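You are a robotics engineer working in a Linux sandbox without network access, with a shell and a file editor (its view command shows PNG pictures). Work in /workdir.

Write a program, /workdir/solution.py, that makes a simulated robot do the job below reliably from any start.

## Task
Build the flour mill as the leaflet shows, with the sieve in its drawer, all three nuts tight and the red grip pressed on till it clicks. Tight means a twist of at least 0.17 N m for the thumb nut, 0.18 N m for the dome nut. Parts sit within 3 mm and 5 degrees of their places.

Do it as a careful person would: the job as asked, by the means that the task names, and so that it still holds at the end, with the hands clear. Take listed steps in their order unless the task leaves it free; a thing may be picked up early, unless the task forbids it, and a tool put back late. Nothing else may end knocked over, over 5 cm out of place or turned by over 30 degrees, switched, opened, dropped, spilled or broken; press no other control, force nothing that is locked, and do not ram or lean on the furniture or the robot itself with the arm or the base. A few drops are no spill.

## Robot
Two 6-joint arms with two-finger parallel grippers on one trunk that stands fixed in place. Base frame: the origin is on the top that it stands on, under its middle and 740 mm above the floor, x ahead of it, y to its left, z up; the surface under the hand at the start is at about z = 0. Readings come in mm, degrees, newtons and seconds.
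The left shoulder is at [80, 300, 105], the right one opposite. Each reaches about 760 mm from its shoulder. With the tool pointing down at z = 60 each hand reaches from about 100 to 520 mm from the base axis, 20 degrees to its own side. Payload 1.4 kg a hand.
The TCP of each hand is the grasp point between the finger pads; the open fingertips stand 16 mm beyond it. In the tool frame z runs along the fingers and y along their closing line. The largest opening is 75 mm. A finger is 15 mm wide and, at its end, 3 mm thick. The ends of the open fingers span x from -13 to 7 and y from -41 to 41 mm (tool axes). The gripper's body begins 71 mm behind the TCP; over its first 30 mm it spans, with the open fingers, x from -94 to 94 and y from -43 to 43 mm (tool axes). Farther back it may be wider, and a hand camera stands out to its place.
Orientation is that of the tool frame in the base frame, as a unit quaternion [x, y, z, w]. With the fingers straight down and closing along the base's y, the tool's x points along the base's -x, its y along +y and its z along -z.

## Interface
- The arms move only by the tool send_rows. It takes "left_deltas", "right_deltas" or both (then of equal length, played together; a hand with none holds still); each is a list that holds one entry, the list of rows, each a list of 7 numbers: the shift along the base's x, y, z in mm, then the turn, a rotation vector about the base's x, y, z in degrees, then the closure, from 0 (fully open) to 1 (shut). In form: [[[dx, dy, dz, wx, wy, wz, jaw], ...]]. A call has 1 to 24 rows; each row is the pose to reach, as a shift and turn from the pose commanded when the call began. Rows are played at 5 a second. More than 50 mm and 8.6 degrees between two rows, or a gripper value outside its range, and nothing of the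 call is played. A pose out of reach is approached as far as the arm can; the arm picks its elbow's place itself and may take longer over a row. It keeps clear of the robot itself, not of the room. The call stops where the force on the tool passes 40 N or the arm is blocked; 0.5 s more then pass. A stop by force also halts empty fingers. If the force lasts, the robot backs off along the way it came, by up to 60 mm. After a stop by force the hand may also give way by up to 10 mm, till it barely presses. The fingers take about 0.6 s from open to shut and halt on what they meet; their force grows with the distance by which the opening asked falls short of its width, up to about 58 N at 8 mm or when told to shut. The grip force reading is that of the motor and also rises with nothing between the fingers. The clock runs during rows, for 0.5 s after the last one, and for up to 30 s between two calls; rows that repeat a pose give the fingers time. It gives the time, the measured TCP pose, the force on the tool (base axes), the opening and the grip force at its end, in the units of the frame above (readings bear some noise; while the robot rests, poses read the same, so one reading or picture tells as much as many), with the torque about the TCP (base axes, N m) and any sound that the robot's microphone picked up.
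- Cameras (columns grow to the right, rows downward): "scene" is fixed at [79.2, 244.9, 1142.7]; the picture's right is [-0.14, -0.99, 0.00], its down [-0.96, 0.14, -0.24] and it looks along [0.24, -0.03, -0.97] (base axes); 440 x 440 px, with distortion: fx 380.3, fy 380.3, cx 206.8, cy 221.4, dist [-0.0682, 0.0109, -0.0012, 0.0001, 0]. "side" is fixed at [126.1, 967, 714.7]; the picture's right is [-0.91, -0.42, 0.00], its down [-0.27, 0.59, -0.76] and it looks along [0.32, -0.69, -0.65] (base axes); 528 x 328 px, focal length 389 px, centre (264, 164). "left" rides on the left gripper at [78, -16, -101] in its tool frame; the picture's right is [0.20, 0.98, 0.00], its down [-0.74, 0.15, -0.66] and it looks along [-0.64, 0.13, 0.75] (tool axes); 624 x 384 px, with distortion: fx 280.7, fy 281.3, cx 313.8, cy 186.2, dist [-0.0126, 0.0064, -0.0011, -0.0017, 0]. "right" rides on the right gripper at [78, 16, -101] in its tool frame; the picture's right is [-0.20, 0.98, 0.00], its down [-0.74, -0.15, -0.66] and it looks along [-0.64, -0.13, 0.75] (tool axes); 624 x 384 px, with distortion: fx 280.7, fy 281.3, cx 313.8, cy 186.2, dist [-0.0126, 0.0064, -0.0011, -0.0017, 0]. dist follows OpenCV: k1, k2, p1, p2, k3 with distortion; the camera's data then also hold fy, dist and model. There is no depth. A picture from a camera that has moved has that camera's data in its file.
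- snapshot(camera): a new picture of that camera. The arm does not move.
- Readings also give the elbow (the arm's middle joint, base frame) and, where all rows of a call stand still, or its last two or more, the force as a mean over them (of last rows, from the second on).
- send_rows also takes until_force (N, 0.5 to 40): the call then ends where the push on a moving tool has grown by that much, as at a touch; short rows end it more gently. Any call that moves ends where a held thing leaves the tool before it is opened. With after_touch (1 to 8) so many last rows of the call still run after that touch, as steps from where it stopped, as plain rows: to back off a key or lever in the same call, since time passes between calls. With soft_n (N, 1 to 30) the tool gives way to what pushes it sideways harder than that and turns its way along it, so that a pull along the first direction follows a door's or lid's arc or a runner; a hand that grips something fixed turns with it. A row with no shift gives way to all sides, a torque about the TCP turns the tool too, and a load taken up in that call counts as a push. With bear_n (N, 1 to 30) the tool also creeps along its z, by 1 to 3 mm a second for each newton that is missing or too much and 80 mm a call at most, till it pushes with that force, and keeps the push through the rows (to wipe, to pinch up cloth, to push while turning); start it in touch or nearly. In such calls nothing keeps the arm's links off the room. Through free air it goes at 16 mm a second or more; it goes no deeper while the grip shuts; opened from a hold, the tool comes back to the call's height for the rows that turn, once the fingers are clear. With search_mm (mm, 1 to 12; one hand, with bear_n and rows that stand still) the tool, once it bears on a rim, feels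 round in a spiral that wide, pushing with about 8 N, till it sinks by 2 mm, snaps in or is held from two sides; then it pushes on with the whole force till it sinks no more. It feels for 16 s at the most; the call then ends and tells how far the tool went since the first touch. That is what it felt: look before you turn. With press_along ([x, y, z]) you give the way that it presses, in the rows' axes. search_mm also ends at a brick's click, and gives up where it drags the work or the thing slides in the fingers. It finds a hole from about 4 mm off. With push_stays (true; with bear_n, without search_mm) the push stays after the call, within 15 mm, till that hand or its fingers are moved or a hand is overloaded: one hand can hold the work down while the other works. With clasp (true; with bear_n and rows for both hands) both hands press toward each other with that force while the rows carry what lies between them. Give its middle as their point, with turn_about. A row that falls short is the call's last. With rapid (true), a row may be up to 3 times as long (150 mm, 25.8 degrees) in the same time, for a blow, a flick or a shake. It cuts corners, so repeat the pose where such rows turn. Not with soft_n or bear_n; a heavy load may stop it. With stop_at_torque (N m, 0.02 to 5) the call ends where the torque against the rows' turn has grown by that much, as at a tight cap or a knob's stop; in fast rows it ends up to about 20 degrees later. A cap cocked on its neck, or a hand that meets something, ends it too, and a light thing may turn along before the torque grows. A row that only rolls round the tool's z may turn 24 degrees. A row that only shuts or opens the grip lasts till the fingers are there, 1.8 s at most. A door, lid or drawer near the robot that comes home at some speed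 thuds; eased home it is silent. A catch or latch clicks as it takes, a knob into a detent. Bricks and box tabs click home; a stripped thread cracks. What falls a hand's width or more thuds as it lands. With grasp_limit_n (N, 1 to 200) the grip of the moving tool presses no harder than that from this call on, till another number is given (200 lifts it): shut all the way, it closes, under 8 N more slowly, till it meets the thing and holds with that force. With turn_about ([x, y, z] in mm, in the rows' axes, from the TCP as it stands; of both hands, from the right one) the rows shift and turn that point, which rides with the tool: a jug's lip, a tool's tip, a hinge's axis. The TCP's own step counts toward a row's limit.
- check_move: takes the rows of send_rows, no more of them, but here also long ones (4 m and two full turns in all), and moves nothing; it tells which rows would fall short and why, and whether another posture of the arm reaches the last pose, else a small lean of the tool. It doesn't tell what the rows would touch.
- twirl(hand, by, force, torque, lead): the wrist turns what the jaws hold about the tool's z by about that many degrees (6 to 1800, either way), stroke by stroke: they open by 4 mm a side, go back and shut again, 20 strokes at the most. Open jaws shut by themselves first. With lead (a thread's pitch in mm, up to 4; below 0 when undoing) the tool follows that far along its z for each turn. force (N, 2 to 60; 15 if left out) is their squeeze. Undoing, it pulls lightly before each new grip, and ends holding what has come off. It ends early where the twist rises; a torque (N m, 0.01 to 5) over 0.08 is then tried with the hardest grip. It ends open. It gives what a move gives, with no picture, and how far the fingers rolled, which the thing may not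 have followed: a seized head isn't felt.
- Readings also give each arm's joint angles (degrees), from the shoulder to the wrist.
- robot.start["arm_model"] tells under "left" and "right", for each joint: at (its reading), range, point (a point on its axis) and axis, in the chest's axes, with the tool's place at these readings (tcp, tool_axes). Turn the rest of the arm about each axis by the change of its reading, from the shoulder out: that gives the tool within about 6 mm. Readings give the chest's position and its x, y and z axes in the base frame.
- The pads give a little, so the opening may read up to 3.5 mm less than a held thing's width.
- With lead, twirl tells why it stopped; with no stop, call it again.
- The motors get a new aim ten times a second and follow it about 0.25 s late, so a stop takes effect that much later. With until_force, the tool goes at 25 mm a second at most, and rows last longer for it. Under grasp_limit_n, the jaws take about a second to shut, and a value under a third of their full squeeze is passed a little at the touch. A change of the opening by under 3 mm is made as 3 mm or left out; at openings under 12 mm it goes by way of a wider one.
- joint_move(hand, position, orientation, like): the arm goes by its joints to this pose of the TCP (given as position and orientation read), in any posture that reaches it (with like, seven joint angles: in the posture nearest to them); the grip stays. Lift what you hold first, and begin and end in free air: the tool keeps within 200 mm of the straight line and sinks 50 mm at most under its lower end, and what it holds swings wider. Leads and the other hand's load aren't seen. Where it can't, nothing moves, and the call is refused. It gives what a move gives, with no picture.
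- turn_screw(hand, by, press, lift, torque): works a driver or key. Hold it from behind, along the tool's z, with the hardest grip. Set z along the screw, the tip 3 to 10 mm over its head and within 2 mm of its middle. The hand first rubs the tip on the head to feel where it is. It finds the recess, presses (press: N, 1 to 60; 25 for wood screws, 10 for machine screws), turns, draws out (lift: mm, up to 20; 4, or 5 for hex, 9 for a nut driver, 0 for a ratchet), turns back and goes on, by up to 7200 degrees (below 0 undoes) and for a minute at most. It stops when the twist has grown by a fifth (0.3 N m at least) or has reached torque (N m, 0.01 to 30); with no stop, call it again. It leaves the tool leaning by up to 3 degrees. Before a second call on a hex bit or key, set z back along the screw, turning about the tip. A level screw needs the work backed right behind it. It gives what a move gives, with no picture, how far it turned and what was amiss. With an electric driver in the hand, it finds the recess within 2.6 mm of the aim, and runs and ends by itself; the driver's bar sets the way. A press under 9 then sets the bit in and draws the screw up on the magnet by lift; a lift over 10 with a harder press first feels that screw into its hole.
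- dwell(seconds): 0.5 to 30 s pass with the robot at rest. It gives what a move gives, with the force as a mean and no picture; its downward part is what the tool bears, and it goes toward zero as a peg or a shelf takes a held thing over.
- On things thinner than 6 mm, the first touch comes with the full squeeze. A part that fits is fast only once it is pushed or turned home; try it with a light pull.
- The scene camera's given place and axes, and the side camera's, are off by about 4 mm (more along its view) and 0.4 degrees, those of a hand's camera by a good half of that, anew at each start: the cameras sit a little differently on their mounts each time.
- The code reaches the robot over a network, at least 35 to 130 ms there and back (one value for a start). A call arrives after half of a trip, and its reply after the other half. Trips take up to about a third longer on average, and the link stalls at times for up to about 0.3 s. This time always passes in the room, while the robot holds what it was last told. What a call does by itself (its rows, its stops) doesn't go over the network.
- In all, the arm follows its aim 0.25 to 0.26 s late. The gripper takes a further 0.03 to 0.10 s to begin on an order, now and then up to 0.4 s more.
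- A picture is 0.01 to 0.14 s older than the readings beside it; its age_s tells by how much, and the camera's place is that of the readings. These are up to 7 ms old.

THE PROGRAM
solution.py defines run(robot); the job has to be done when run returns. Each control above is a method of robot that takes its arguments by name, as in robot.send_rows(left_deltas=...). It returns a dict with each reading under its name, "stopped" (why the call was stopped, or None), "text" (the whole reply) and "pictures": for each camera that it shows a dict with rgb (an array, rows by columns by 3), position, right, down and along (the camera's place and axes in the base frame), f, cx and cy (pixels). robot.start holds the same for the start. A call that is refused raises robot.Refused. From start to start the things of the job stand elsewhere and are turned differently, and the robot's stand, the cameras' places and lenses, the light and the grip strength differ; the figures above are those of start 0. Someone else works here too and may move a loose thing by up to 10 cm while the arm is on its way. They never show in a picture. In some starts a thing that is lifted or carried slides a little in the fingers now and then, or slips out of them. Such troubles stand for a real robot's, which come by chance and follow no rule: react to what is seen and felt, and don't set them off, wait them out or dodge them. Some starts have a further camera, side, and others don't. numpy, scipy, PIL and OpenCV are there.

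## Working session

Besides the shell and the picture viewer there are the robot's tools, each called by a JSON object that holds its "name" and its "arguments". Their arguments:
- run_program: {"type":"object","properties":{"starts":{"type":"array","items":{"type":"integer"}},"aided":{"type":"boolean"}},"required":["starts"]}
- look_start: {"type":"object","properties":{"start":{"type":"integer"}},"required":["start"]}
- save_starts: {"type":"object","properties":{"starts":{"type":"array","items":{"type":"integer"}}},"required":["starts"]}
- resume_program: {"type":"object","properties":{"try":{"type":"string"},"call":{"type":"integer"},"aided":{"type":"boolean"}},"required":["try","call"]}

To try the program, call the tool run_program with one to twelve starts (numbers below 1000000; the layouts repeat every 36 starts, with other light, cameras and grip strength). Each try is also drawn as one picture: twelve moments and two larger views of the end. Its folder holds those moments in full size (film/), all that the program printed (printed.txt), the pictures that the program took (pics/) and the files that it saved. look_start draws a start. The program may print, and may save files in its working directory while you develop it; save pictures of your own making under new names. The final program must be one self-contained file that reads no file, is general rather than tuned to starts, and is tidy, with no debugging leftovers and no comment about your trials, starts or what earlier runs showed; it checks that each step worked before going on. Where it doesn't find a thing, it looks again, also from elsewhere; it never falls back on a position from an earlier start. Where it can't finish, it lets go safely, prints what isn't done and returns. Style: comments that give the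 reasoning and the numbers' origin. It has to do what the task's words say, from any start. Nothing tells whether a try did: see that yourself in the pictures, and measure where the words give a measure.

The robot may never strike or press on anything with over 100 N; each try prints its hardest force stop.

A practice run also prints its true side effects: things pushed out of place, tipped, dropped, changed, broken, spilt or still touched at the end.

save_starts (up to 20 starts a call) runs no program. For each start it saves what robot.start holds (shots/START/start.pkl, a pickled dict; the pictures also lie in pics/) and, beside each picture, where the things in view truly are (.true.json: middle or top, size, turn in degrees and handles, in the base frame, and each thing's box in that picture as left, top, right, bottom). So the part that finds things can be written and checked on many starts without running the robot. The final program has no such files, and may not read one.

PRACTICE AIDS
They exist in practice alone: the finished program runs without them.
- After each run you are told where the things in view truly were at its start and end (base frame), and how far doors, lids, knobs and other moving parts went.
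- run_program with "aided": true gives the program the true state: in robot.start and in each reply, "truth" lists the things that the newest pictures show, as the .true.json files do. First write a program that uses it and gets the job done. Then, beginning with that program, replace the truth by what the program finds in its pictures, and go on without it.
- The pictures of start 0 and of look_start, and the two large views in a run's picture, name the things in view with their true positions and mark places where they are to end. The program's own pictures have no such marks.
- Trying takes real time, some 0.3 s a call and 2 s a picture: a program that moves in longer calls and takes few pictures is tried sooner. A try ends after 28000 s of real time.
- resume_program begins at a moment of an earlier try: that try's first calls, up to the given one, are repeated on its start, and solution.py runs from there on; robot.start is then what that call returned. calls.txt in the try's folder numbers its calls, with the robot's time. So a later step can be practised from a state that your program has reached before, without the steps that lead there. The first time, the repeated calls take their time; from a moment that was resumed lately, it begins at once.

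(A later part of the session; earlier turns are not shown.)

```bash
cd /workdir; ls; wc -l src/*.py dev/*.py
```

```text
dev
pics
runs
shots
solution.py
src
start0
tmp
    13 src/p00_head.py
   248 src/p10_geom.py
   112 src/p20_models.py
   173 src/p30_frames.py
   232 src/p40_vision.py
   145 src/p50_arm.py
   140 src/p55_clear.py
   109 src/p60_world.py
   158 src/p70_handle.py
    46 dev/ba0.py
    56 dev/ba1.py
     5 dev/build.py
    29 dev/col0.py
     9 dev/err.py
    25 dev/err2.py
    24 dev/err3.py
    51 dev/fing.py
    66 dev/h.py
    86 dev/k.py
    18 dev/kin0.py
  1346 dev/mill.py
   280 dev/p10_old.py
    53 dev/shape.py
    15 dev/t1.py
    31 dev/x1.py
  3470 total
```

```bash
cd /workdir; cat src/p00_head.py src/p10_geom.py src/p20_models.py
```

```text
"""Builds the flour mill of the leaflet."""

import collections
import functools
import itertools
import math

import cv2
import numpy as np
from scipy.linalg import block_diag
from scipy.spatial import ConvexHull
from scipy.spatial.distance import cdist
from scipy.spatial.transform import Rotation
# ----------------------------------------------------------------------------
# Frames. A pose is a 4 x 4 matrix; lengths are in mm, angles in degrees.
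# ----------------------------------------------------------------------------

UP = np.array([0.0, 0.0, 1.0])
norm = np.linalg.norm


def unit(v):
    return v / np.maximum(norm(v, axis=-1, keepdims=True), 1e-12)


def wrap(angle, period=360.0):
    return (angle + period / 2) % period - period / 2


def bearing(v):
    return math.degrees(math.atan2(v[1], v[0]))


def heading(angle):
    return np.array([math.cos(math.radians(angle)), math.sin(math.radians(angle)), 0.0])


def rx(angle):
    c, s = math.cos(math.radians(angle)), math.sin(math.radians(angle))
    return np.array([[1, 0, 0], [0, c, -s], [0, s, c]])


def ry(angle):
    c, s = math.cos(math.radians(angle)), math.sin(math.radians(angle))
    return np.array([[c, 0, s], [0, 1, 0], [-s, 0, c]])


def rz(angle):
    c, s = math.cos(math.radians(angle)), math.sin(math.radians(angle))
    return np.array([[c, -s, 0], [s, c, 0], [0, 0, 1]])


def turn_matrix(vector):
    return cv2.Rodrigues(np.radians(np.asarray(vector, float)))[0]


def turn_vector(matrix):
    return Rotation.from_matrix(matrix).as_rotvec(degrees=True)


def pose(place=(0, 0, 0), axes=None):
    T = np.eye(4)
    T[:3, 3] = place
    if axes is not None:
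        T[:3, :3] = axes
    return T


def upright(x, y, z=0.0, yaw=0.0):
    return pose((x, y, z), rz(yaw))


def inverse(T):
    return pose(-T[:3, :3].T @ T[:3, 3], T[:3, :3].T)


def carry(T, points):
    return np.asarray(points, float) @ T[:3, :3].T + T[:3, 3]


def shifted(T, shift):
    return pose(T[:3, 3] + shift, T[:3, :3])


def turned(T, vector, about):
    """The pose turned about a point, both given in the outer frame."""
    Q = turn_matrix(vector)
    return pose(about + Q @ (T[:3, 3] - about), Q @ T[:3, :3])


def nudged(T, six):
    """The pose shifted and turned along its own axes."""
    return T @ pose(six[:3], turn_matrix(six[3:6]))


def difference(T, T0):
    """The inverse of nudged: the six numbers that take T0 to T."""
    D = inverse(T0) @ T
    return np.r_[D[:3, 3], turn_vector(D[:3, :3])]


def adjoint(T):
    """Takes a small nudge of the pose T to the same motion as seen at the outer frame's origin."""
    A = np.kron(np.eye(2), T[:3, :3])
    A[:3, 3:] = np.cross(T[:3, 3], T[:3, :3].T).T * math.radians(1)
    return A


def yaw_of(T):
    return bearing(T[:3, 0])


def lean_of(T):
    return math.degrees(math.acos(min(1.0, T[2, 2])))


# ----------------------------------------------------------------------------
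# Solids. Each can list points on its edges and say where rays meet it.
# ----------------------------------------------------------------------------


class Hull:
    """A convex solid round the given corners."""

    def __init__(self, corners, colour, drawn=True):
        self.corners = np.array(corners, float)
        self.colour, self.drawn = colour, drawn
        planes = ConvexHull(self.corners).equations
        self.planes = planes[np.unique(planes.round(4), axis=0, return_index=True)[1]]
        on = np.abs(self.corners @ self.planes[:, :3].T + self.planes[:, 3]) < 0.01
        pairs = itertools.combinations(range(len(self.corners)), 2)
        self.lines = [(i, j) for i, j in pairs if (on[i] & on[j]).sum() > 1]
        self.middle = (self.corners.min(0) + self.corners.max(0)) / 2
        self.reach = norm(self.corners - self.middle, axis=1).max()

    def edges(self, eye, gap):
        points, tangents = [], []
        for i, j in self.lines:
            line = self.corners[j] - self.corners[i]
            n = max(1, round(norm(line) / gap))
            points.append(self.corners[i] + np.outer((np.arange(n) + 0.5) / n, line))
            tangents.append(np.tile(unit(line), (n, 1)))
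        return np.vstack(points), np.vstack(tangents)

    def hit(self, eye, rays):
        slope = rays @ self.planes[:, :3].T
        slope[np.abs(slope) < 1e-9] = 1e-9
        t = -(self.planes[:, :3] @ eye + self.planes[:, 3]) / slope
        enter = np.where(slope < 0, t, -np.inf).max(1)
        leave = np.where(slope > 0, t, np.inf).min(1)
        return np.where((enter < leave) & (enter > 0), enter, np.inf)

    def distance(self, points):
        """Signed distance; beyond a corner it errs to the safe side."""
        return (points @ self.planes[:, :3].T + self.planes[:, 3]).max(1)


def box(x0, x1, y0, y1, z0, z1, colour, drawn=True):
    return Hull(list(itertools.product((x0, x1), (y0, y1), (z0, z1))), colour, drawn)


class Round:
    """A turned solid: a line of (radius, height) points spun about an upright axis."""

    def __init__(self, profile, colour, at=(0, 0), rims=None, drawn=True):
        self.profile = np.array(profile, float)
        self.colour, self.drawn = colour, drawn
        self.at = np.array([*at, 0.0])
        self.rims = [i for i, (r, _) in enumerate(profile) if r > 0] if rims is None else rims
        r, z = self.profile.T
        self.middle = self.at + UP * (z.min() + z.max()) / 2
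        self.reach = math.hypot(r.max(), np.ptp(z) / 2)

    def edges(self, eye, gap):
        eye = eye - self.at
        points, tangents = [], []
        for r, z in self.profile[self.rims]:
            n = max(12, round(2 * math.pi * r / gap))
            a = np.arange(n) * 2 * math.pi / n
            points.append(np.c_[r * np.cos(a), r * np.sin(a), np.full(n, z)])
            tangents.append(np.c_[-np.sin(a), np.cos(a), np.zeros(n)])
        for (r0, z0), (r1, z1) in zip(self.profile, self.profile[1:]):
            if z1 - z0 < 1.0:  # only rising pieces are outer walls with an outline
                continue
            cosine = (r0 + (r1 - r0) * (eye[2] - z0) / (z1 - z0)) / max(math.hypot(*eye[:2]), 1e-6)
            if abs(cosine) >= 1:
                continue
            n = max(2, round((z1 - z0) / gap))
            for side in (-1, 1):
                out = heading(bearing(eye) + side * math.degrees(math.acos(cosine)))
                line = out * (r1 - r0) + UP * (z1 - z0)
                points.append(out * r0 + UP * z0 + np.outer((np.arange(n) + 0.5) / n, line))
                tangents.append(np.tile(unit(line), (n, 1)))
        if not points:
            return np.zeros((0, 3)), np.zeros((0, 3))
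        return np.vstack(points) + self.at, np.vstack(tangents)

    def hit(self, eye, rays):
        e = eye - self.at
        first = np.full(len(rays), np.inf)
        dx, dy, dz = rays.T
        with np.errstate(all="ignore"):
            for (r0, z0), (r1, z1) in zip(self.profile, self.profile[1:]):
                if z0 == z1:
                    t = (z0 - e[2]) / dz
                    r = np.hypot(e[0] + t * dx, e[1] + t * dy)
                    first = np.where((t > 0) & (t < first) & ((r - r0) * (r - r1) <= 0), t, first)
                    continue
                k = (r1 - r0) / (z1 - z0)
                r = r0 + k * (e[2] - z0)
                a = dx * dx + dy * dy - (k * dz) ** 2
                b = e[0] * dx + e[1] * dy - r * k * dz
                root = np.sqrt(b * b - a * (e[0] ** 2 + e[1] ** 2 - r * r))
                for t in ((-b - root) / a, (-b + root) / a):
                    z = e[2] + t * dz
                    first = np.where((t > 0) & (t < first) & ((z - z0) * (z - z1) <= 0), t, first)
        return first

    def distance(self, points):
        r, z = np.hypot(*(points - self.at)[:, :2].T), points[:, 2]
        a, b = self.profile, np.roll(self.profile, -1, axis=0)
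        p = np.c_[r, z][:, None]
        t = np.clip(((p - a) * (b - a)).sum(2) / np.maximum(((b - a) ** 2).sum(1), 1e-9), 0, 1)
        gap = norm(p - a - t[..., None] * (b - a), axis=2).min(1)
        with np.errstate(all="ignore"):
            cross = a[:, 0] + (z[:, None] - a[:, 1]) * (b[:, 0] - a[:, 0]) / (b[:, 1] - a[:, 1])
        spans = (a[:, 1] > z[:, None]) != (b[:, 1] > z[:, None])
        return np.where((spans & (cross > r[:, None])).sum(1) % 2, -gap, gap)


class Wire:
    """Edges to look for that belong to no solid of their own."""

    drawn, reach, middle = True, 0.0, np.zeros(3)

    def __init__(self, corners, lines):
        self.corners, self.lines = np.array(corners, float), lines

    edges = Hull.edges


def tube(outer, inner, z0, z1, colour, at=(0, 0), drawn=True):
    profile = [(inner, z0), (outer, z0), (outer, z1), (inner, z1), (inner, z0)]
    return Round(profile, colour, at, [1, 2, 3, 4] if inner else [1, 2], drawn)


def cast(bodies, eye, rays):
    """For rays from the eye: how far the first solid is, its body's number and its colour."""
    depth = np.full(len(rays), np.inf)
    owner = np.full(len(rays), -1)
    colour = np.full(len(rays), "", object)
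    for number, (solids, T) in enumerate(bodies):
        e, d = (eye - T[:3, 3]) @ T[:3, :3], rays @ T[:3, :3]
        for solid in solids:
            to = solid.middle - e
            near = np.flatnonzero(to @ to - (d @ to) ** 2 < solid.reach ** 2)
            if len(near):
                t = solid.hit(e, d[near])
                near, t = near[t < depth[near]], t[t < depth[near]]
                depth[near], owner[near], colour[near] = t, number, solid.colour
    return depth, owner, colour
# ----------------------------------------------------------------------------
# The kit and the hand. All sizes were measured by fitting these solids to
# close pictures of the parts. A part's origin is the middle of its foot.
# ----------------------------------------------------------------------------

ROD_X, ROD_TOP = 56.0, 170.0  # the case's two rods stand on its x axis; the drawer opens to -y
FLOOR, DECK, BEARING_TOP = 10.5, 74.0, 81.8  # heights of the case's floor, top plate and bearing
SHAFT_LENGTH, COLLAR = 135.0, 18.0  # the shaft's collar begins this far above its foot
CRANK_PIN_X, CRANK_PIN_TOP = 85.0, 24.0  # from the crank's hub
RACK_PITCH, RACK_FLOOR = 56.0, 5.0  # the rack holds pillar, pillar, shaft in a row along its y


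def pin(radius, z0, z1, x=0.0):
    return Round([(0, z0), (radius, z0), (radius, z1 - 1), (radius - 1, z1), (0, z1)], "steel", (x, 0), [3])


def circle(radius, z, x=0.0):
    return Round([(radius, z), (radius + 0.01, z)], "", (x, 0), [0])


def tray(x, y, wall, z0, z1, colour):
    return [box(-x, wall - x, -y, y, z0, z1, colour, False), box(x - wall, x, -y, y, z0, z1, colour, False),
            box(-x, x, -y, wall - y, z0, z1, colour, False), box(-x, x, y - wall, y, z0, z1, colour, False)]


def rectangle(x0, x1, y0, y1, z, trim=0.0):
    """The four sides of a level rectangle, each shortened at both ends."""
    corners = [(x0 + trim, y0, z), (x1 - trim, y0, z), (x0 + trim, y1, z), (x1 - trim, y1, z),
               (x0, y0 + trim, z), (x0, y1 - trim, z), (x1, y0 + trim, z), (x1, y1 - trim, z)]
    return Wire(corners, [(0, 1), (2, 3), (4, 5), (6, 7)])


SHAPES = {
    "case": [
        box(-75, 75, -75, 75, 0, FLOOR, "black"), box(-68, 68, -68, 68, 62, DECK, "brown"),
        box(-62, -51.5, -62, 62, FLOOR, 62, "brown"), box(51.5, 62, -62, 62, FLOOR, 62, "brown"),
        box(-52, 52, 52, 62, FLOOR, 62, "brown", False), tube(34.7, 30.2, DECK, 81.3, "green"),
        Round([(10, DECK), (10, BEARING_TOP), (5.2, BEARING_TOP), (5.2, DECK)], "brass", rims=[1, 2]),
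        pin(3, DECK, ROD_TOP, ROD_X), pin(3, DECK, ROD_TOP, -ROD_X)],
    # The drawer's origin is the point that ends over the middle of the case.
    "drawer": [
        box(-60, 60, -72, -62, 0, 47.7, "brown"), box(-50, -44.7, -62, 50, 0, 46, "wood", False),
        box(44.7, 50, -62, 50, 0, 46, "wood", False), box(-50, 50, 45, 50, 0, 46, "wood", False),
        box(-50, 50, -62, 50, 0, 4, "wood", False), box(-8, 8, -90, -83, 16, 32, "brass", False),
        Wire([(-50, -62, 46), (-50, 50, 46), (50, 50, 46), (50, -62, 46), (-50, -62, 0), (-50, 50, 0),
              (50, 50, 0), (50, -62, 0), (-44.7, -62, 46), (-44.7, 45, 46), (44.7, 45, 46), (44.7, -62, 46)],
             [(0, 1), (1, 2), (2, 3), (4, 5), (5, 6), (6, 7), (1, 5), (2, 6), (8, 9), (9, 10), (10, 11)])],
    "sieve": [
        *tray(43.5, 52.5, 2, 0, 18.5, "steel"), box(-42, 42, -51, 51, 0, 2, "mesh", False),
        rectangle(-42.6, 42.6, -51.8, 51.8, 18.7, 4), rectangle(-43.5, 43.5, -52.5, 52.5, 0, 4),
        rectangle(-41.3, 41.3, -50.3, 50.3, 2.2, 4)],
    "rack": [box(-26, 26, -82, 82, 0, 21, "wood")],
    "shaft": [Round([(0, 0), (5, 0), (5, COLLAR), (9, COLLAR), (9, 21), (5.7, 21), (5.7, 103), (4, 103),
                     (4, 134), (3, SHAFT_LENGTH), (0, SHAFT_LENGTH)], "steel", rims=[4, 6, 9])],
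    "cone": [Round([(6, 0), (17.7, 0), (17.7, 9), (10.8, 26), (6, 26), (6, 0)], "cream", rims=[1, 3, 4])],
    "ring": [Round([(20.3, 0), (30, 0), (30, 28), (23.6, 28), (20.3, 0)], "grey", rims=[0, 1, 2, 3])],
    "hopper": [Round([(30.3, 0), (33, 0), (33, 11.5), (44, 34), (44, 46), (40.5, 46), (40.5, 35), (23, 9),
                      (23, 6), (30.3, 6), (30.3, 0)], "green", rims=[1, 4, 5])],
    "pillar": [tube(8.5, 3.0, 0, 72, "black")],
    "bridge": [box(-68, 68, -15, 15, 0, 10, "green"), circle(8.5, 10.01), circle(3.4, 10.01, ROD_X),
               circle(3.4, 10.01, -ROD_X)],
    "thumb nut": [tube(11.9, 2.7, 0, 12, "brass")],
    "bush": [Round([(5.9, 0), (8.3, 0), (8.3, 9), (14, 9), (14, 18), (5.9, 18), (5.9, 0)], "white",
                   rims=[1, 3, 4, 5])],
    "spacer": [tube(13, 4.0, 0, 9, "copper")],
    "crank": [tube(12, 4.0, 0, 10, "black"), box(10, 96, -7.2, 7.2, 0, 8, "black"),
              pin(4, 8, CRANK_PIN_TOP, CRANK_PIN_X)],
    "dome nut": [Round([(0, 0), (12.5, 0), (12.5, 14.5), (11.6, 15), (9, 19.3), (5, 22), (0, 23)], "mirror",
                       rims=[1, 2])],
    "grip": [Round([(0, 0), (11.3, 0), (10.6, 9), (15.8, 26), (15.8, 30), (10, 37), (0, 37)], "red",
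                   rims=[1, 5])],
}
ROUND = {kind for kind, solids in SHAPES.items() if len(solids) == 1 and isinstance(solids[0], Round)}

FINGER_TIP, FINGER_FRONT = 15.0, 6.3  # z of the tip and x of the edge that faces the camera (tool frame)
FULL_OPENING = 75.0


def finger_corners(side, opening):
    """A finger is a thin blade near its tip and a wedge from there up to its rail."""
    blade = [(6.3, 0, 15), (-7, 0, 14), (6.3, 2.8, 15), (-7, 2.8, 14), (6.3, 0, -12), (-28, 0, -12),
             (6.3, 7.5, -12), (-28, 7.5, -12)]
    wedge = blade[4:] + [(6.3, 0, -62), (6.3, 25, -52), (6.3, 25, -62), (-60, 0, -50), (-94, 0, -62),
                         (-94, 14, -62)]
    return [(np.array(c) + (0, opening / 2, 0)) * (1, side, 1) for c in (blade, wedge)]


@functools.lru_cache(maxsize=None)
def hand_solids(opening):
    """The hand as its own camera sees it. The fingers' sharp edges tell how that camera is mounted."""
    outline = np.array([(6.2, -0.3, 14.7), (6.3, 1.9, -30), (-6.8, -0.15, 13.2), (-43.5, 1.3, -30),
                        (6.2, 2.75, 14.7), (6.3, 7.45, -11.9), (6.3, 20.85, -44)]) + (0, opening / 2, 0)
    solids = [box(-94, 10, -45, 45, -100, -62, "hand", False)]
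    for side in (-1, 1):
        solids += [Hull(c, "hand", False) for c in finger_corners(side, opening)]
        solids.append(Wire(outline * (1, side, 1), [(0, 1), (2, 3), (0, 2), (0, 4), (4, 5), (5, 6)]))
    return solids


def skin(solids, gap):
    """Points on the solids' edges and rims, about `gap` apart, for clearance checks."""
    points = []
    for solid in solids:
        if isinstance(solid, Hull):
            points += [solid.corners, solid.edges(None, gap)[0]]
        elif isinstance(solid, Round):
            for (r0, z0), (r1, z1) in zip(solid.profile, solid.profile[1:]):
                for t in np.arange(0, 1, gap / max(gap, abs(z1 - z0))):
                    r = r0 + t * (r1 - r0)
                    a = np.linspace(0, 2 * math.pi, int(2 * math.pi * r / gap) + 4, endpoint=False)
                    points.append(solid.at + np.c_[r * np.cos(a), r * np.sin(a), 0 * a + z0 + t * (z1 - z0)])
    return np.vstack(points)
```

```bash
cd /workdir; cat src/p30_frames.py src/p40_vision.py
```

```text
# ----------------------------------------------------------------------------
# What is where. The arms' readings are off by degrees, so the arms' errors,
# the cameras' mounts and the things' poses are all estimated together, as a
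# tree of frames with one covariance (an extended Kalman filter).
# ----------------------------------------------------------------------------


class Belief:
    def __init__(self):
        self.cov = np.zeros((0, 0))
        self.frames = []

    def add(self, frame, spread):
        n = len(self.cov)
        self.cov = block_diag(self.cov, np.diag(np.square(spread, dtype=float)))
        self.frames.append(frame)
        return slice(n, len(self.cov))

    def link(self, frame, other):
        """How all the errors move `frame` against `other`, in the frame's own axes."""
        return adjoint(inverse(frame.pose)) @ (frame.motion() - other.motion())

    def learn(self, link, weight, pull):
        """Take in a measurement of link @ errors, given as its information matrix and vector."""
        shared = self.cov @ link.T
        gain = shared @ np.linalg.inv(np.eye(len(link)) + weight @ link @ shared)
        self.cov -= gain @ weight @ shared.T
        self.cov = (self.cov + self.cov.T) / 2
        step = gain @ pull
        for frame in self.frames:
            frame.correct(step[frame.rows])


class Frame:
    """A pose that is fixed to its parent frame (None: the table) and known only roughly."""

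    def __init__(self, belief, parent, local, spread):
        self.belief, self.parent, self.local = belief, parent, local
        self.rows = belief.add(self, spread)

    @property
    def pose(self):
        return self.parent.pose @ self.local if self.parent else self.local

    @property
    def place(self):
        return self.pose[:3, 3]

    def rides_on(self, frame):
        return self.parent is not None and (self.parent is frame or self.parent.rides_on(frame))

    def motion(self):
        """How all the errors move this frame (6 rows, as from `adjoint`)."""
        motion = self.parent.motion() if self.parent else np.zeros((6, len(self.belief.cov)))
        motion[:, self.rows] = self.own_motion()
        return motion

    def own_motion(self):
        return adjoint(self.pose)

    def correct(self, step):
        if step.any():
            self.local = nudged(self.local, step)

    def loosen(self, spread):
        self.belief.cov[self.rows, self.rows] += np.diag(np.square(spread, dtype=float))

    def put(self, parent, local, spread):
        """Forget what was known and start again from this pose."""
        self.parent, self.local = parent, local
        self.belief.cov[self.rows, :] = self.belief.cov[:, self.rows] = 0
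        self.loosen(spread)

    def hand_to(self, parent):
        """From now on ride with another frame; what is known about the pose is kept."""
        T, cov = self.pose, self.belief.cov
        link = adjoint(inverse(T)) @ (self.motion() - (parent.motion() if parent else 0))
        shared = link @ cov
        cov[self.rows, :], cov[:, self.rows] = shared, shared.T
        cov[self.rows, self.rows] = shared @ link.T
        self.parent, self.local = parent, inverse(parent.pose) @ T if parent else T


class Thing(Frame):
    def __init__(self, belief, kind):
        super().__init__(belief, None, np.eye(4), np.zeros(6))
        self.kind, self.solids = kind, SHAPES.get(kind, [])
        self.known = False


# The arm's geometry, reduced from robot.start["arm_model"]: a yaw joint, three pitch joints, a wrist
# yaw and a roll. Joint angles here are zero with the upper arm upright.
ARM_BASE = {"left": np.array([60.0, 300.0, 105.0]), "right": np.array([60.0, -300.0, 105.0])}
SHOULDER, UPPER_ARM = np.array([20.0, 0.0, 0.0]), 264.0
FOREARM, WRIST, TCP = np.array([245.0, 0.0, 60.0]), 74.0, np.array([44.0, 0.0, 166.3])
JOINT_LOW = np.array([-148.0, -88, 2, -88, -88, -118])
JOINT_HIGH = np.array([148.0, 118, 175, 88, 88, 118])
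FINGERS_DOWN = np.diag([-1.0, 1.0, -1.0])


def linkage(q):
    """The tool's pose, a point on each joint's axis and those axes, all from the arm's base."""
    turret = rz(q[0])
    shoulder = turret @ SHOULDER
    elbow = shoulder + turret @ ry(q[1])[:, 2] * UPPER_ARM
    pitch = elbow + turret @ ry(q[1] + q[2] - 90) @ FOREARM
    link = turret @ ry(q[1] + q[2] + q[3] - 180)
    wrist = pitch - link[:, 2] * WRIST
    rolled = link @ rx(q[4])
    axes = rolled @ rz(q[5]) @ FINGERS_DOWN
    points = np.array([np.zeros(3), shoulder, elbow, pitch, wrist, wrist])
    across = turret[:, 1]
    return pose(wrist + axes @ TCP, axes), points, np.array([UP, across, across, across, link[:, 0], rolled[:, 2]])


def solve_joints(T):
    """The joint angles for a tool pose given from the arm's base, or None if it is too far."""
    wrist = T[:3, 3] - T[:3, :3] @ TCP
    turret = rz(bearing(wrist))
    M = turret.T @ T[:3, :3] @ FINGERS_DOWN
    slope = math.degrees(math.atan2(M[0, 2], M[2, 2]))
    x, _, z = turret.T @ wrist + ry(slope)[:, 2] * WRIST - SHOULDER
    fore = math.hypot(FOREARM[0], FOREARM[2])
    cosine = (x * x + z * z - UPPER_ARM ** 2 - fore ** 2) / (2 * UPPER_ARM * fore)
    if abs(cosine) > 1:
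        return None
    bend = math.acos(cosine)
    q1 = math.degrees(math.atan2(x, z) - math.atan2(fore * math.sin(bend), UPPER_ARM + fore * cosine))
    q2 = math.degrees(bend + math.atan2(FOREARM[2], FOREARM[0]))
    return np.array([bearing(wrist), q1, q2, wrap(slope + 180 - q1 - q2),
                     -math.degrees(math.asin(min(1.0, max(-1.0, M[1, 2])))), bearing(M[1, 1::-1])])


def joint_room(q):
    return -99.0 if q is None else min((q - JOINT_LOW).min(), (JOINT_HIGH - q).min())


def gravity_torques(q):
    """N m on each joint from rough link masses; the joints sag in proportion."""
    T, points, axes = linkage(q)
    middles = np.vstack([(points[1:4] + points[2:5]) / 2, points[4], carry(T, (-39, 0, -96))])
    weights = np.array([1.47, 0.98, 0.47, 0.4, 0.75]) * 9.81e-3
    levers = middles[None] - points[:, None]
    beyond = np.arange(5)[None] + 1 >= np.arange(6)[:, None]
    moments = ((levers[..., 0] * axes[:, None, 1] - levers[..., 1] * axes[:, None, 0]) * weights * beyond)
    return moments.sum(1)


class Joints(Frame):
    """The tool as the joints carry it: each joint truly stands off its reading by an offset and a sag."""

    def __init__(self, belief, base):
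        # Offsets of some 1.5 degrees, and sags in degrees per N m, as pictures of the kit from many
        # postures give them.
        self.errors = np.r_[np.zeros(6), 0, 0.05, 0.05, 0.4, 0.7, 0]
        self.read, self.torques = np.zeros(6), np.zeros(6)
        super().__init__(belief, base, np.eye(4), [1.8] * 6 + [0, 0.04, 0.05, 0.3, 0.4, 0])

    def truly(self, read):
        return read + self.errors[:6] + self.errors[6:] * gravity_torques(read)

    def set(self, read):
        self.read, self.torques = read, gravity_torques(read)
        self.local, self.points, self.axes = linkage(self.truly(read))

    def own_motion(self):
        turns = adjoint(self.parent.pose) @ np.c_[np.cross(self.points, self.axes) * math.radians(1), self.axes].T
        return np.c_[turns, turns * self.torques]

    def correct(self, step):
        if step.any():
            self.errors = self.errors + step
            self.set(self.read)
# ----------------------------------------------------------------------------
# Seeing. A thing is measured by fitting the edges of its model to a picture.
# ----------------------------------------------------------------------------

# Each material's tone (see Picture) less that of the table, and its spread, from pictures of the kit.
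TONES = {
    "black": ((-1.05, -0.18, -0.33), (0.35, 0.11, 0.12)),
    "brass": ((-0.25, 0.28, 0.72), (0.42, 0.15, 0.24)),
    "brown": ((-0.48, 0.38, 0.12), (0.35, 0.07, 0.10)),
    "copper": ((-0.50, 0.86, 0.39), (0.30, 0.11, 0.14)),
    "cream": ((0.18, -0.17, -0.24), (0.26, 0.055, 0.07)),
    "green": ((-0.68, -0.70, -0.07), (0.33, 0.18, 0.12)),
    "grey": ((-0.60, -0.13, -0.23), (0.28, 0.10, 0.12)),
    "mesh": ((0.04, -0.26, -0.37), (0.22, 0.06, 0.07)),
    "red": ((-0.62, 1.15, -0.17), (0.33, 0.24, 0.15)),
    "white": ((0.25, -0.24, -0.32), (0.40, 0.07, 0.07)),
    "wood": ((-0.17, 0.16, 0.11), (0.25, 0.05, 0.07)),
}


def sample(image, pixels):
    """The image's values at a two-dimensional array of pixels."""
    return cv2.remap(image, pixels.astype(np.float32), None, cv2.INTER_LINEAR, borderMode=cv2.BORDER_REPLICATE)


class Picture:
    """One picture with its lens; `reported` is the camera's pose as the robot gives it."""

    def __init__(self, data):
        self.rgb = np.ascontiguousarray(data["rgb"], np.uint8)
        axes = np.c_[data["right"], data["down"], data["along"]]
        self.reported = pose(data["position"], Rotation.from_matrix(axes).as_matrix())
        self.focal = np.array([data["f"], data.get("fy", data["f"])], float)
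        self.centre = np.array([data["cx"], data["cy"]], float)
        self.dist = np.array(data.get("dist", np.zeros(5)), float)
        self.size = np.array(self.rgb.shape[1::-1])
        # Log colour turns shading into an offset. Brightness comes first; the two colour
        # differences are stretched because they mark a part's outline better than shadows do.
        r, g, b = np.log(cv2.GaussianBlur(self.rgb.astype(np.float32), (0, 0), 0.6) + 20).transpose(2, 0, 1)
        self.tone = np.dstack([(r + 2 * g + b) / 4, 2.0 * (r - g), 1.5 * (g - b)])
        self.table = np.zeros(3, np.float32)
        self.maps = {}

    def project(self, points):
        """Pixels of points given in the camera's frame."""
        depth = np.maximum(points[..., 2], 1e-3)
        x, y = np.clip(points[..., 0] / depth, -2, 2), np.clip(points[..., 1] / depth, -2, 2)
        k1, k2, p1, p2, k3 = self.dist
        r2 = x * x + y * y
        g = 1 + r2 * (k1 + r2 * (k2 + r2 * k3))
        u = x * g + 2 * p1 * x * y + p2 * (r2 + 2 * x * x)
        v = y * g + p1 * (r2 + 2 * y * y) + 2 * p2 * x * y
        return np.stack([u, v], -1) * self.focal + self.centre

    def rays(self, pixels):
        """Directions, in the camera's frame, in which these pixels look."""
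        K = np.array([[self.focal[0], 0, self.centre[0]], [0, self.focal[1], self.centre[1]], [0, 0, 1]])
        flat = cv2.undistortPoints(np.asarray(pixels, float).reshape(-1, 1, 2), K, self.dist)[:, 0]
        return unit(np.c_[flat, np.ones(len(flat))])

    def inside(self, pixels, margin=1):
        return ((pixels >= margin) & (pixels <= self.size - 1 - margin)).all(-1)

    def grain(self, blur):
        """At each pixel the edge direction's double angle, as a vector of length 0 (flat) to 1 (sharp)."""
        if ("grain", blur) not in self.maps:
            if "tensor" not in self.maps:
                gx, gy = cv2.Sobel(self.tone, -1, 1, 0) / 8, cv2.Sobel(self.tone, -1, 0, 1) / 8
                xx, yy, xy = (gx * gx).sum(2), (gy * gy).sum(2), (gx * gy).sum(2)
                # The table's wood grain has slopes up to about 0.03 a pixel.
                self.maps["tensor"] = np.dstack([xx - yy, 2 * xy]) / (xx + yy + 0.04 ** 2)[..., None]
            # Blurring spreads a thin edge out; the factor restores its height.
            self.maps["grain", blur] = cv2.GaussianBlur(self.maps["tensor"], (0, 0), blur) * math.hypot(1, blur / 1.3)
        return self.maps["grain", blur]

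    def likeness(self, colour, blur):
        """At each pixel, from 0 to 1, how much it looks like this material."""
        if (colour, blur) not in self.maps:
            if blur:
                self.maps[colour, blur] = cv2.GaussianBlur(self.likeness(colour, 0), (0, 0), blur)
            else:
                mean, spread = np.array(TONES[colour], np.float32)
                far = np.square((self.tone - self.table - mean) / spread).sum(2)
                self.maps[colour, 0] = 1 / (1 + np.square(far / 6))
        return self.maps[colour, blur]

    def nearest_edges(self, pixels, normals, reach):
        """How far along each normal the best edge lies, and how clear it is (0 to 1)."""
        steps = np.arange(-reach - 1, reach + 1.01, 0.5)
        line = pixels[:, None] + normals[:, None] * steps[:, None]
        along = (normals @ [[0, 1], [-1, 0]])[:, None]
        tone = sum(sample(self.tone, line + along * k) for k in (-1, 0, 1)) / 3
        slope, steps = norm(tone[:, 4:] - tone[:, :-4], axis=2) / 2, steps[2:-2]
        peak = np.zeros(slope.shape, bool)
        peak[:, 1:-1] = (slope[:, 1:-1] >= slope[:, 2:]) & (slope[:, 1:-1] > slope[:, :-2])
        liking = np.minimum(slope, 0.25) * np.exp(-0.5 * (steps / (0.6 * reach)) ** 2)
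        i, j = np.arange(len(pixels)), (peak * liking).argmax(1).clip(1, len(steps) - 2)
        a, b, c = slope[i, j - 1], slope[i, j], slope[i, j + 1]
        offset = steps[j] + 0.25 * (a - c) / np.minimum(a - 2 * b + c, -1e-6)
        return offset * peak[i, j], peak[i, j] * b * b / (b * b + 0.06 ** 2)


class Sight:
    """How solids at a pose should show in a picture: points on their edges, on their faces and
    just outside them, all in the solids' own frame. `others` are (solids, pose) that may hide them."""

    def __init__(self, picture, eye, solids, T, others):
        self.picture, self.view = picture, inverse(eye) @ T
        self.eye = inverse(self.view)[:3, 3]
        self.bodies = [(solids, np.eye(4))] + [(s, inverse(T) @ other) for s, other in others]
        drawn = [s for s in solids if s.drawn]
        self.pixel = norm(self.eye - drawn[0].middle) / picture.focal[0]  # mm a pixel
        edges = [s.edges(self.eye, min(6.0, 2.5 * self.pixel)) for s in drawn]
        points, tangents = (np.vstack(e) for e in zip(*edges))
        keep = (carry(self.view, points)[:, 2] > 20) & picture.inside(self.pixels(points), 3)
        if keep.any():
            keep[keep] = self.unhidden(points[keep])
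        self.points, pixels = points[keep], self.pixels(points[keep])
        self.normals = unit(self.pixels(self.points + 0.1 * tangents[keep]) - pixels) @ [[0, 1], [-1, 0]]
        self.faces = None

    def unhidden(self, points):
        """Points that are in the open, and not so near a hiding thing's rim as to be mixed up with it."""
        rays = points - self.eye
        far = norm(rays, axis=1)
        free = cast(self.bodies, self.eye, unit(rays))[0] > far - 1.0
        for aside in np.vstack([self.view[:2, :3], -self.view[:2, :3]]) * 2.0 * self.pixel:
            free[free] = cast(self.bodies[1:], self.eye, unit(rays[free] + aside))[0] > far[free] - 6.0
        return free

    def pixels(self, points, nudge=None):
        return self.picture.project(carry(self.view if nudge is None else nudged(self.view, nudge), points))

    def slopes(self, points):
        """How the points' pixels move as the solids are nudged: points by 2 by 6."""
        here = self.pixels(points)
        return np.stack([(self.pixels(points, step) - here) * 100 for step in np.eye(6) / 100], -1)

    def paint(self):
        """For each material, points that should show it and points close by that should not."""
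        if self.faces is None:
            pixels = self.pixels(self.points)
            step = max(1.0, math.sqrt(np.prod(np.ptp(pixels, axis=0) + 1)) / 18)
            u, v = (np.arange(a - 3 * step, b + 3 * step, step) for a, b in zip(pixels.min(0), pixels.max(0)))
            grid = np.stack(np.meshgrid(u, v), -1).reshape(-1, 2)
            rays = self.picture.rays(grid) @ self.view[:3, :3]
            depth, owner, colour = cast(self.bodies, self.eye, rays)
            own, seen = owner == 0, self.picture.inside(grid)
            self.faces = []
            for name in sorted(set(colour[own & seen]) & set(TONES)):
                on = own & seen & (colour == name)
                near = cv2.dilate(on.reshape(len(v), -1).astype(np.uint8), np.ones((5, 5))).ravel() > 0
                off = near & seen & (colour != name) & (depth > np.median(depth[on]) - 40)
                points = self.eye + rays * np.where(on, depth, np.median(depth[on]))[:, None]
                self.faces.append((name, points[on], points[off], on.sum() / (own & seen).sum()))
        return self.faces

    def scores(self, place, blur):
        """Edge and colour agreement of many trial poses; place(points) gives their pixels in each."""
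        some = slice(None, None, len(self.points) // 120 + 1)
        nx, ny = self.normals[some].T
        grain = sample(self.picture.grain(blur), place(self.points[some]))
        edge = (grain * np.c_[nx * nx - ny * ny, 2 * nx * ny]).sum(2).mean(1)
        fill = np.zeros(len(edge))
        for name, on, off, share in self.paint():
            likeness = self.picture.likeness(name, blur)
            fill += share * sample(likeness, place(on[::len(on) // 50 + 1])).mean(1)
            if len(off) > 5:
                fill -= share * sample(likeness, place(off[::len(off) // 40 + 1])).mean(1)
        return edge, fill

    def modes(self, cov):
        """The covariance as nudges of one sigma each, sorted by how many pixels they move the outline."""
        values, vectors = np.linalg.eigh(cov)
        root = vectors * np.sqrt(np.maximum(values, 1e-12))
        moves = self.slopes(self.points[::len(self.points) // 30 + 1]).reshape(-1, 6) @ root
        _, sizes, mix = np.linalg.svd(moves / math.sqrt(len(moves) / 2), full_matrices=False)
        return root @ mix.T, sizes

    def search(self, cov, random):
        """The nudge, within some three sigma, that agrees best with the picture: trials are strewn
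        widely on a blurred picture, then ever closer round the best ones on sharper ones."""
        modes, sizes = self.modes(cov)
        if sizes[0] < 0.8:
            return np.zeros(6)
        blur = 4.0 if sizes[0] > 16 else 2.0 if sizes[0] > 4 else 1.0
        count = int(np.clip(12 * np.prod(np.maximum(1, sizes / blur)), 200, 4000))
        trials = random.normal(size=(count, 6)) * 1.4 * (sizes > 0.3)
        trials[0] = 0
        for spread in (2.0 * blur, 1.2 * blur, 0.6 * blur, 0.6, None):
            edge, fill = self.scores(lambda p: self.pixels(p) + np.moveaxis(self.slopes(p) @ modes @ trials.T, 2, 0),
                                     blur)
            best = trials[np.argsort(0.006 * np.square(trials).sum(1) - edge - fill)[:12]]
            if spread is None:
                return modes @ best[0]
            blur = max(1.0, blur / 2)
            width = np.minimum(0.7, spread / np.maximum(sizes, 1e-6)) * (sizes > 0.3)
            trials = np.vstack([best, np.repeat(best, 20, axis=0) + random.normal(size=(240, 6)) * width])


Fit = collections.namedtuple("Fit", "nudge weight pull edge fill count")


def fit(picture, eye, solids, T, others, cov, random):
    """Measure solids that should be at pose T, give or take a nudge of covariance cov.
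    Returns None if they can't be in view."""
    sight = Sight(picture, eye, solids, T, others)
    if len(sight.points) < 12:
        return None
    nudge = sight.search(cov, random)
    if nudge.any():
        sight = Sight(picture, eye, solids, nudged(T, nudge), others)
        if len(sight.points) < 12:
            return None
    first = nudge
    slopes = (sight.slopes(sight.points) * sight.normals[..., None]).sum(1)
    for reach in (3.0, 2.5, 2.0, 2.0):
        offset, clear = picture.nearest_edges(sight.pixels(sight.points, nudge - first), sight.normals, reach)
        # Edges are found to 0.4 pixels, but neighbours err together, so each counts as for 0.7.
        weights = clear / (1 + np.square(offset / (0.3 * reach))) / 0.7 ** 2
        weight = slopes.T @ (slopes * weights[:, None])
        pull = slopes.T @ (weights * offset) + weight @ nudge
        nudge = cov @ np.linalg.solve(np.eye(6) + weight @ cov, pull)
    fill = sight.scores(lambda p: sight.pixels(p, nudge - first)[None], 1.0)[1][0]
    share = sum(face[3] for face in sight.paint())
    edge = np.mean(clear * np.exp(-0.5 * np.square(offset / 0.8)))
    # However many edge points there are, the model's own errors leave a quarter of a pixel.
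    centre = adjoint(pose(sight.points.mean(0)))
    floor = centre @ np.diag(np.square([0.25 * sight.pixel] * 3 + [0.1] * 3)) @ centre.T
    damping = np.linalg.inv(np.eye(6) + weight @ floor)
    return Fit(nudge, damping @ weight, damping @ pull, edge, fill / share if share > 0.3 else None,
               len(sight.points))
```

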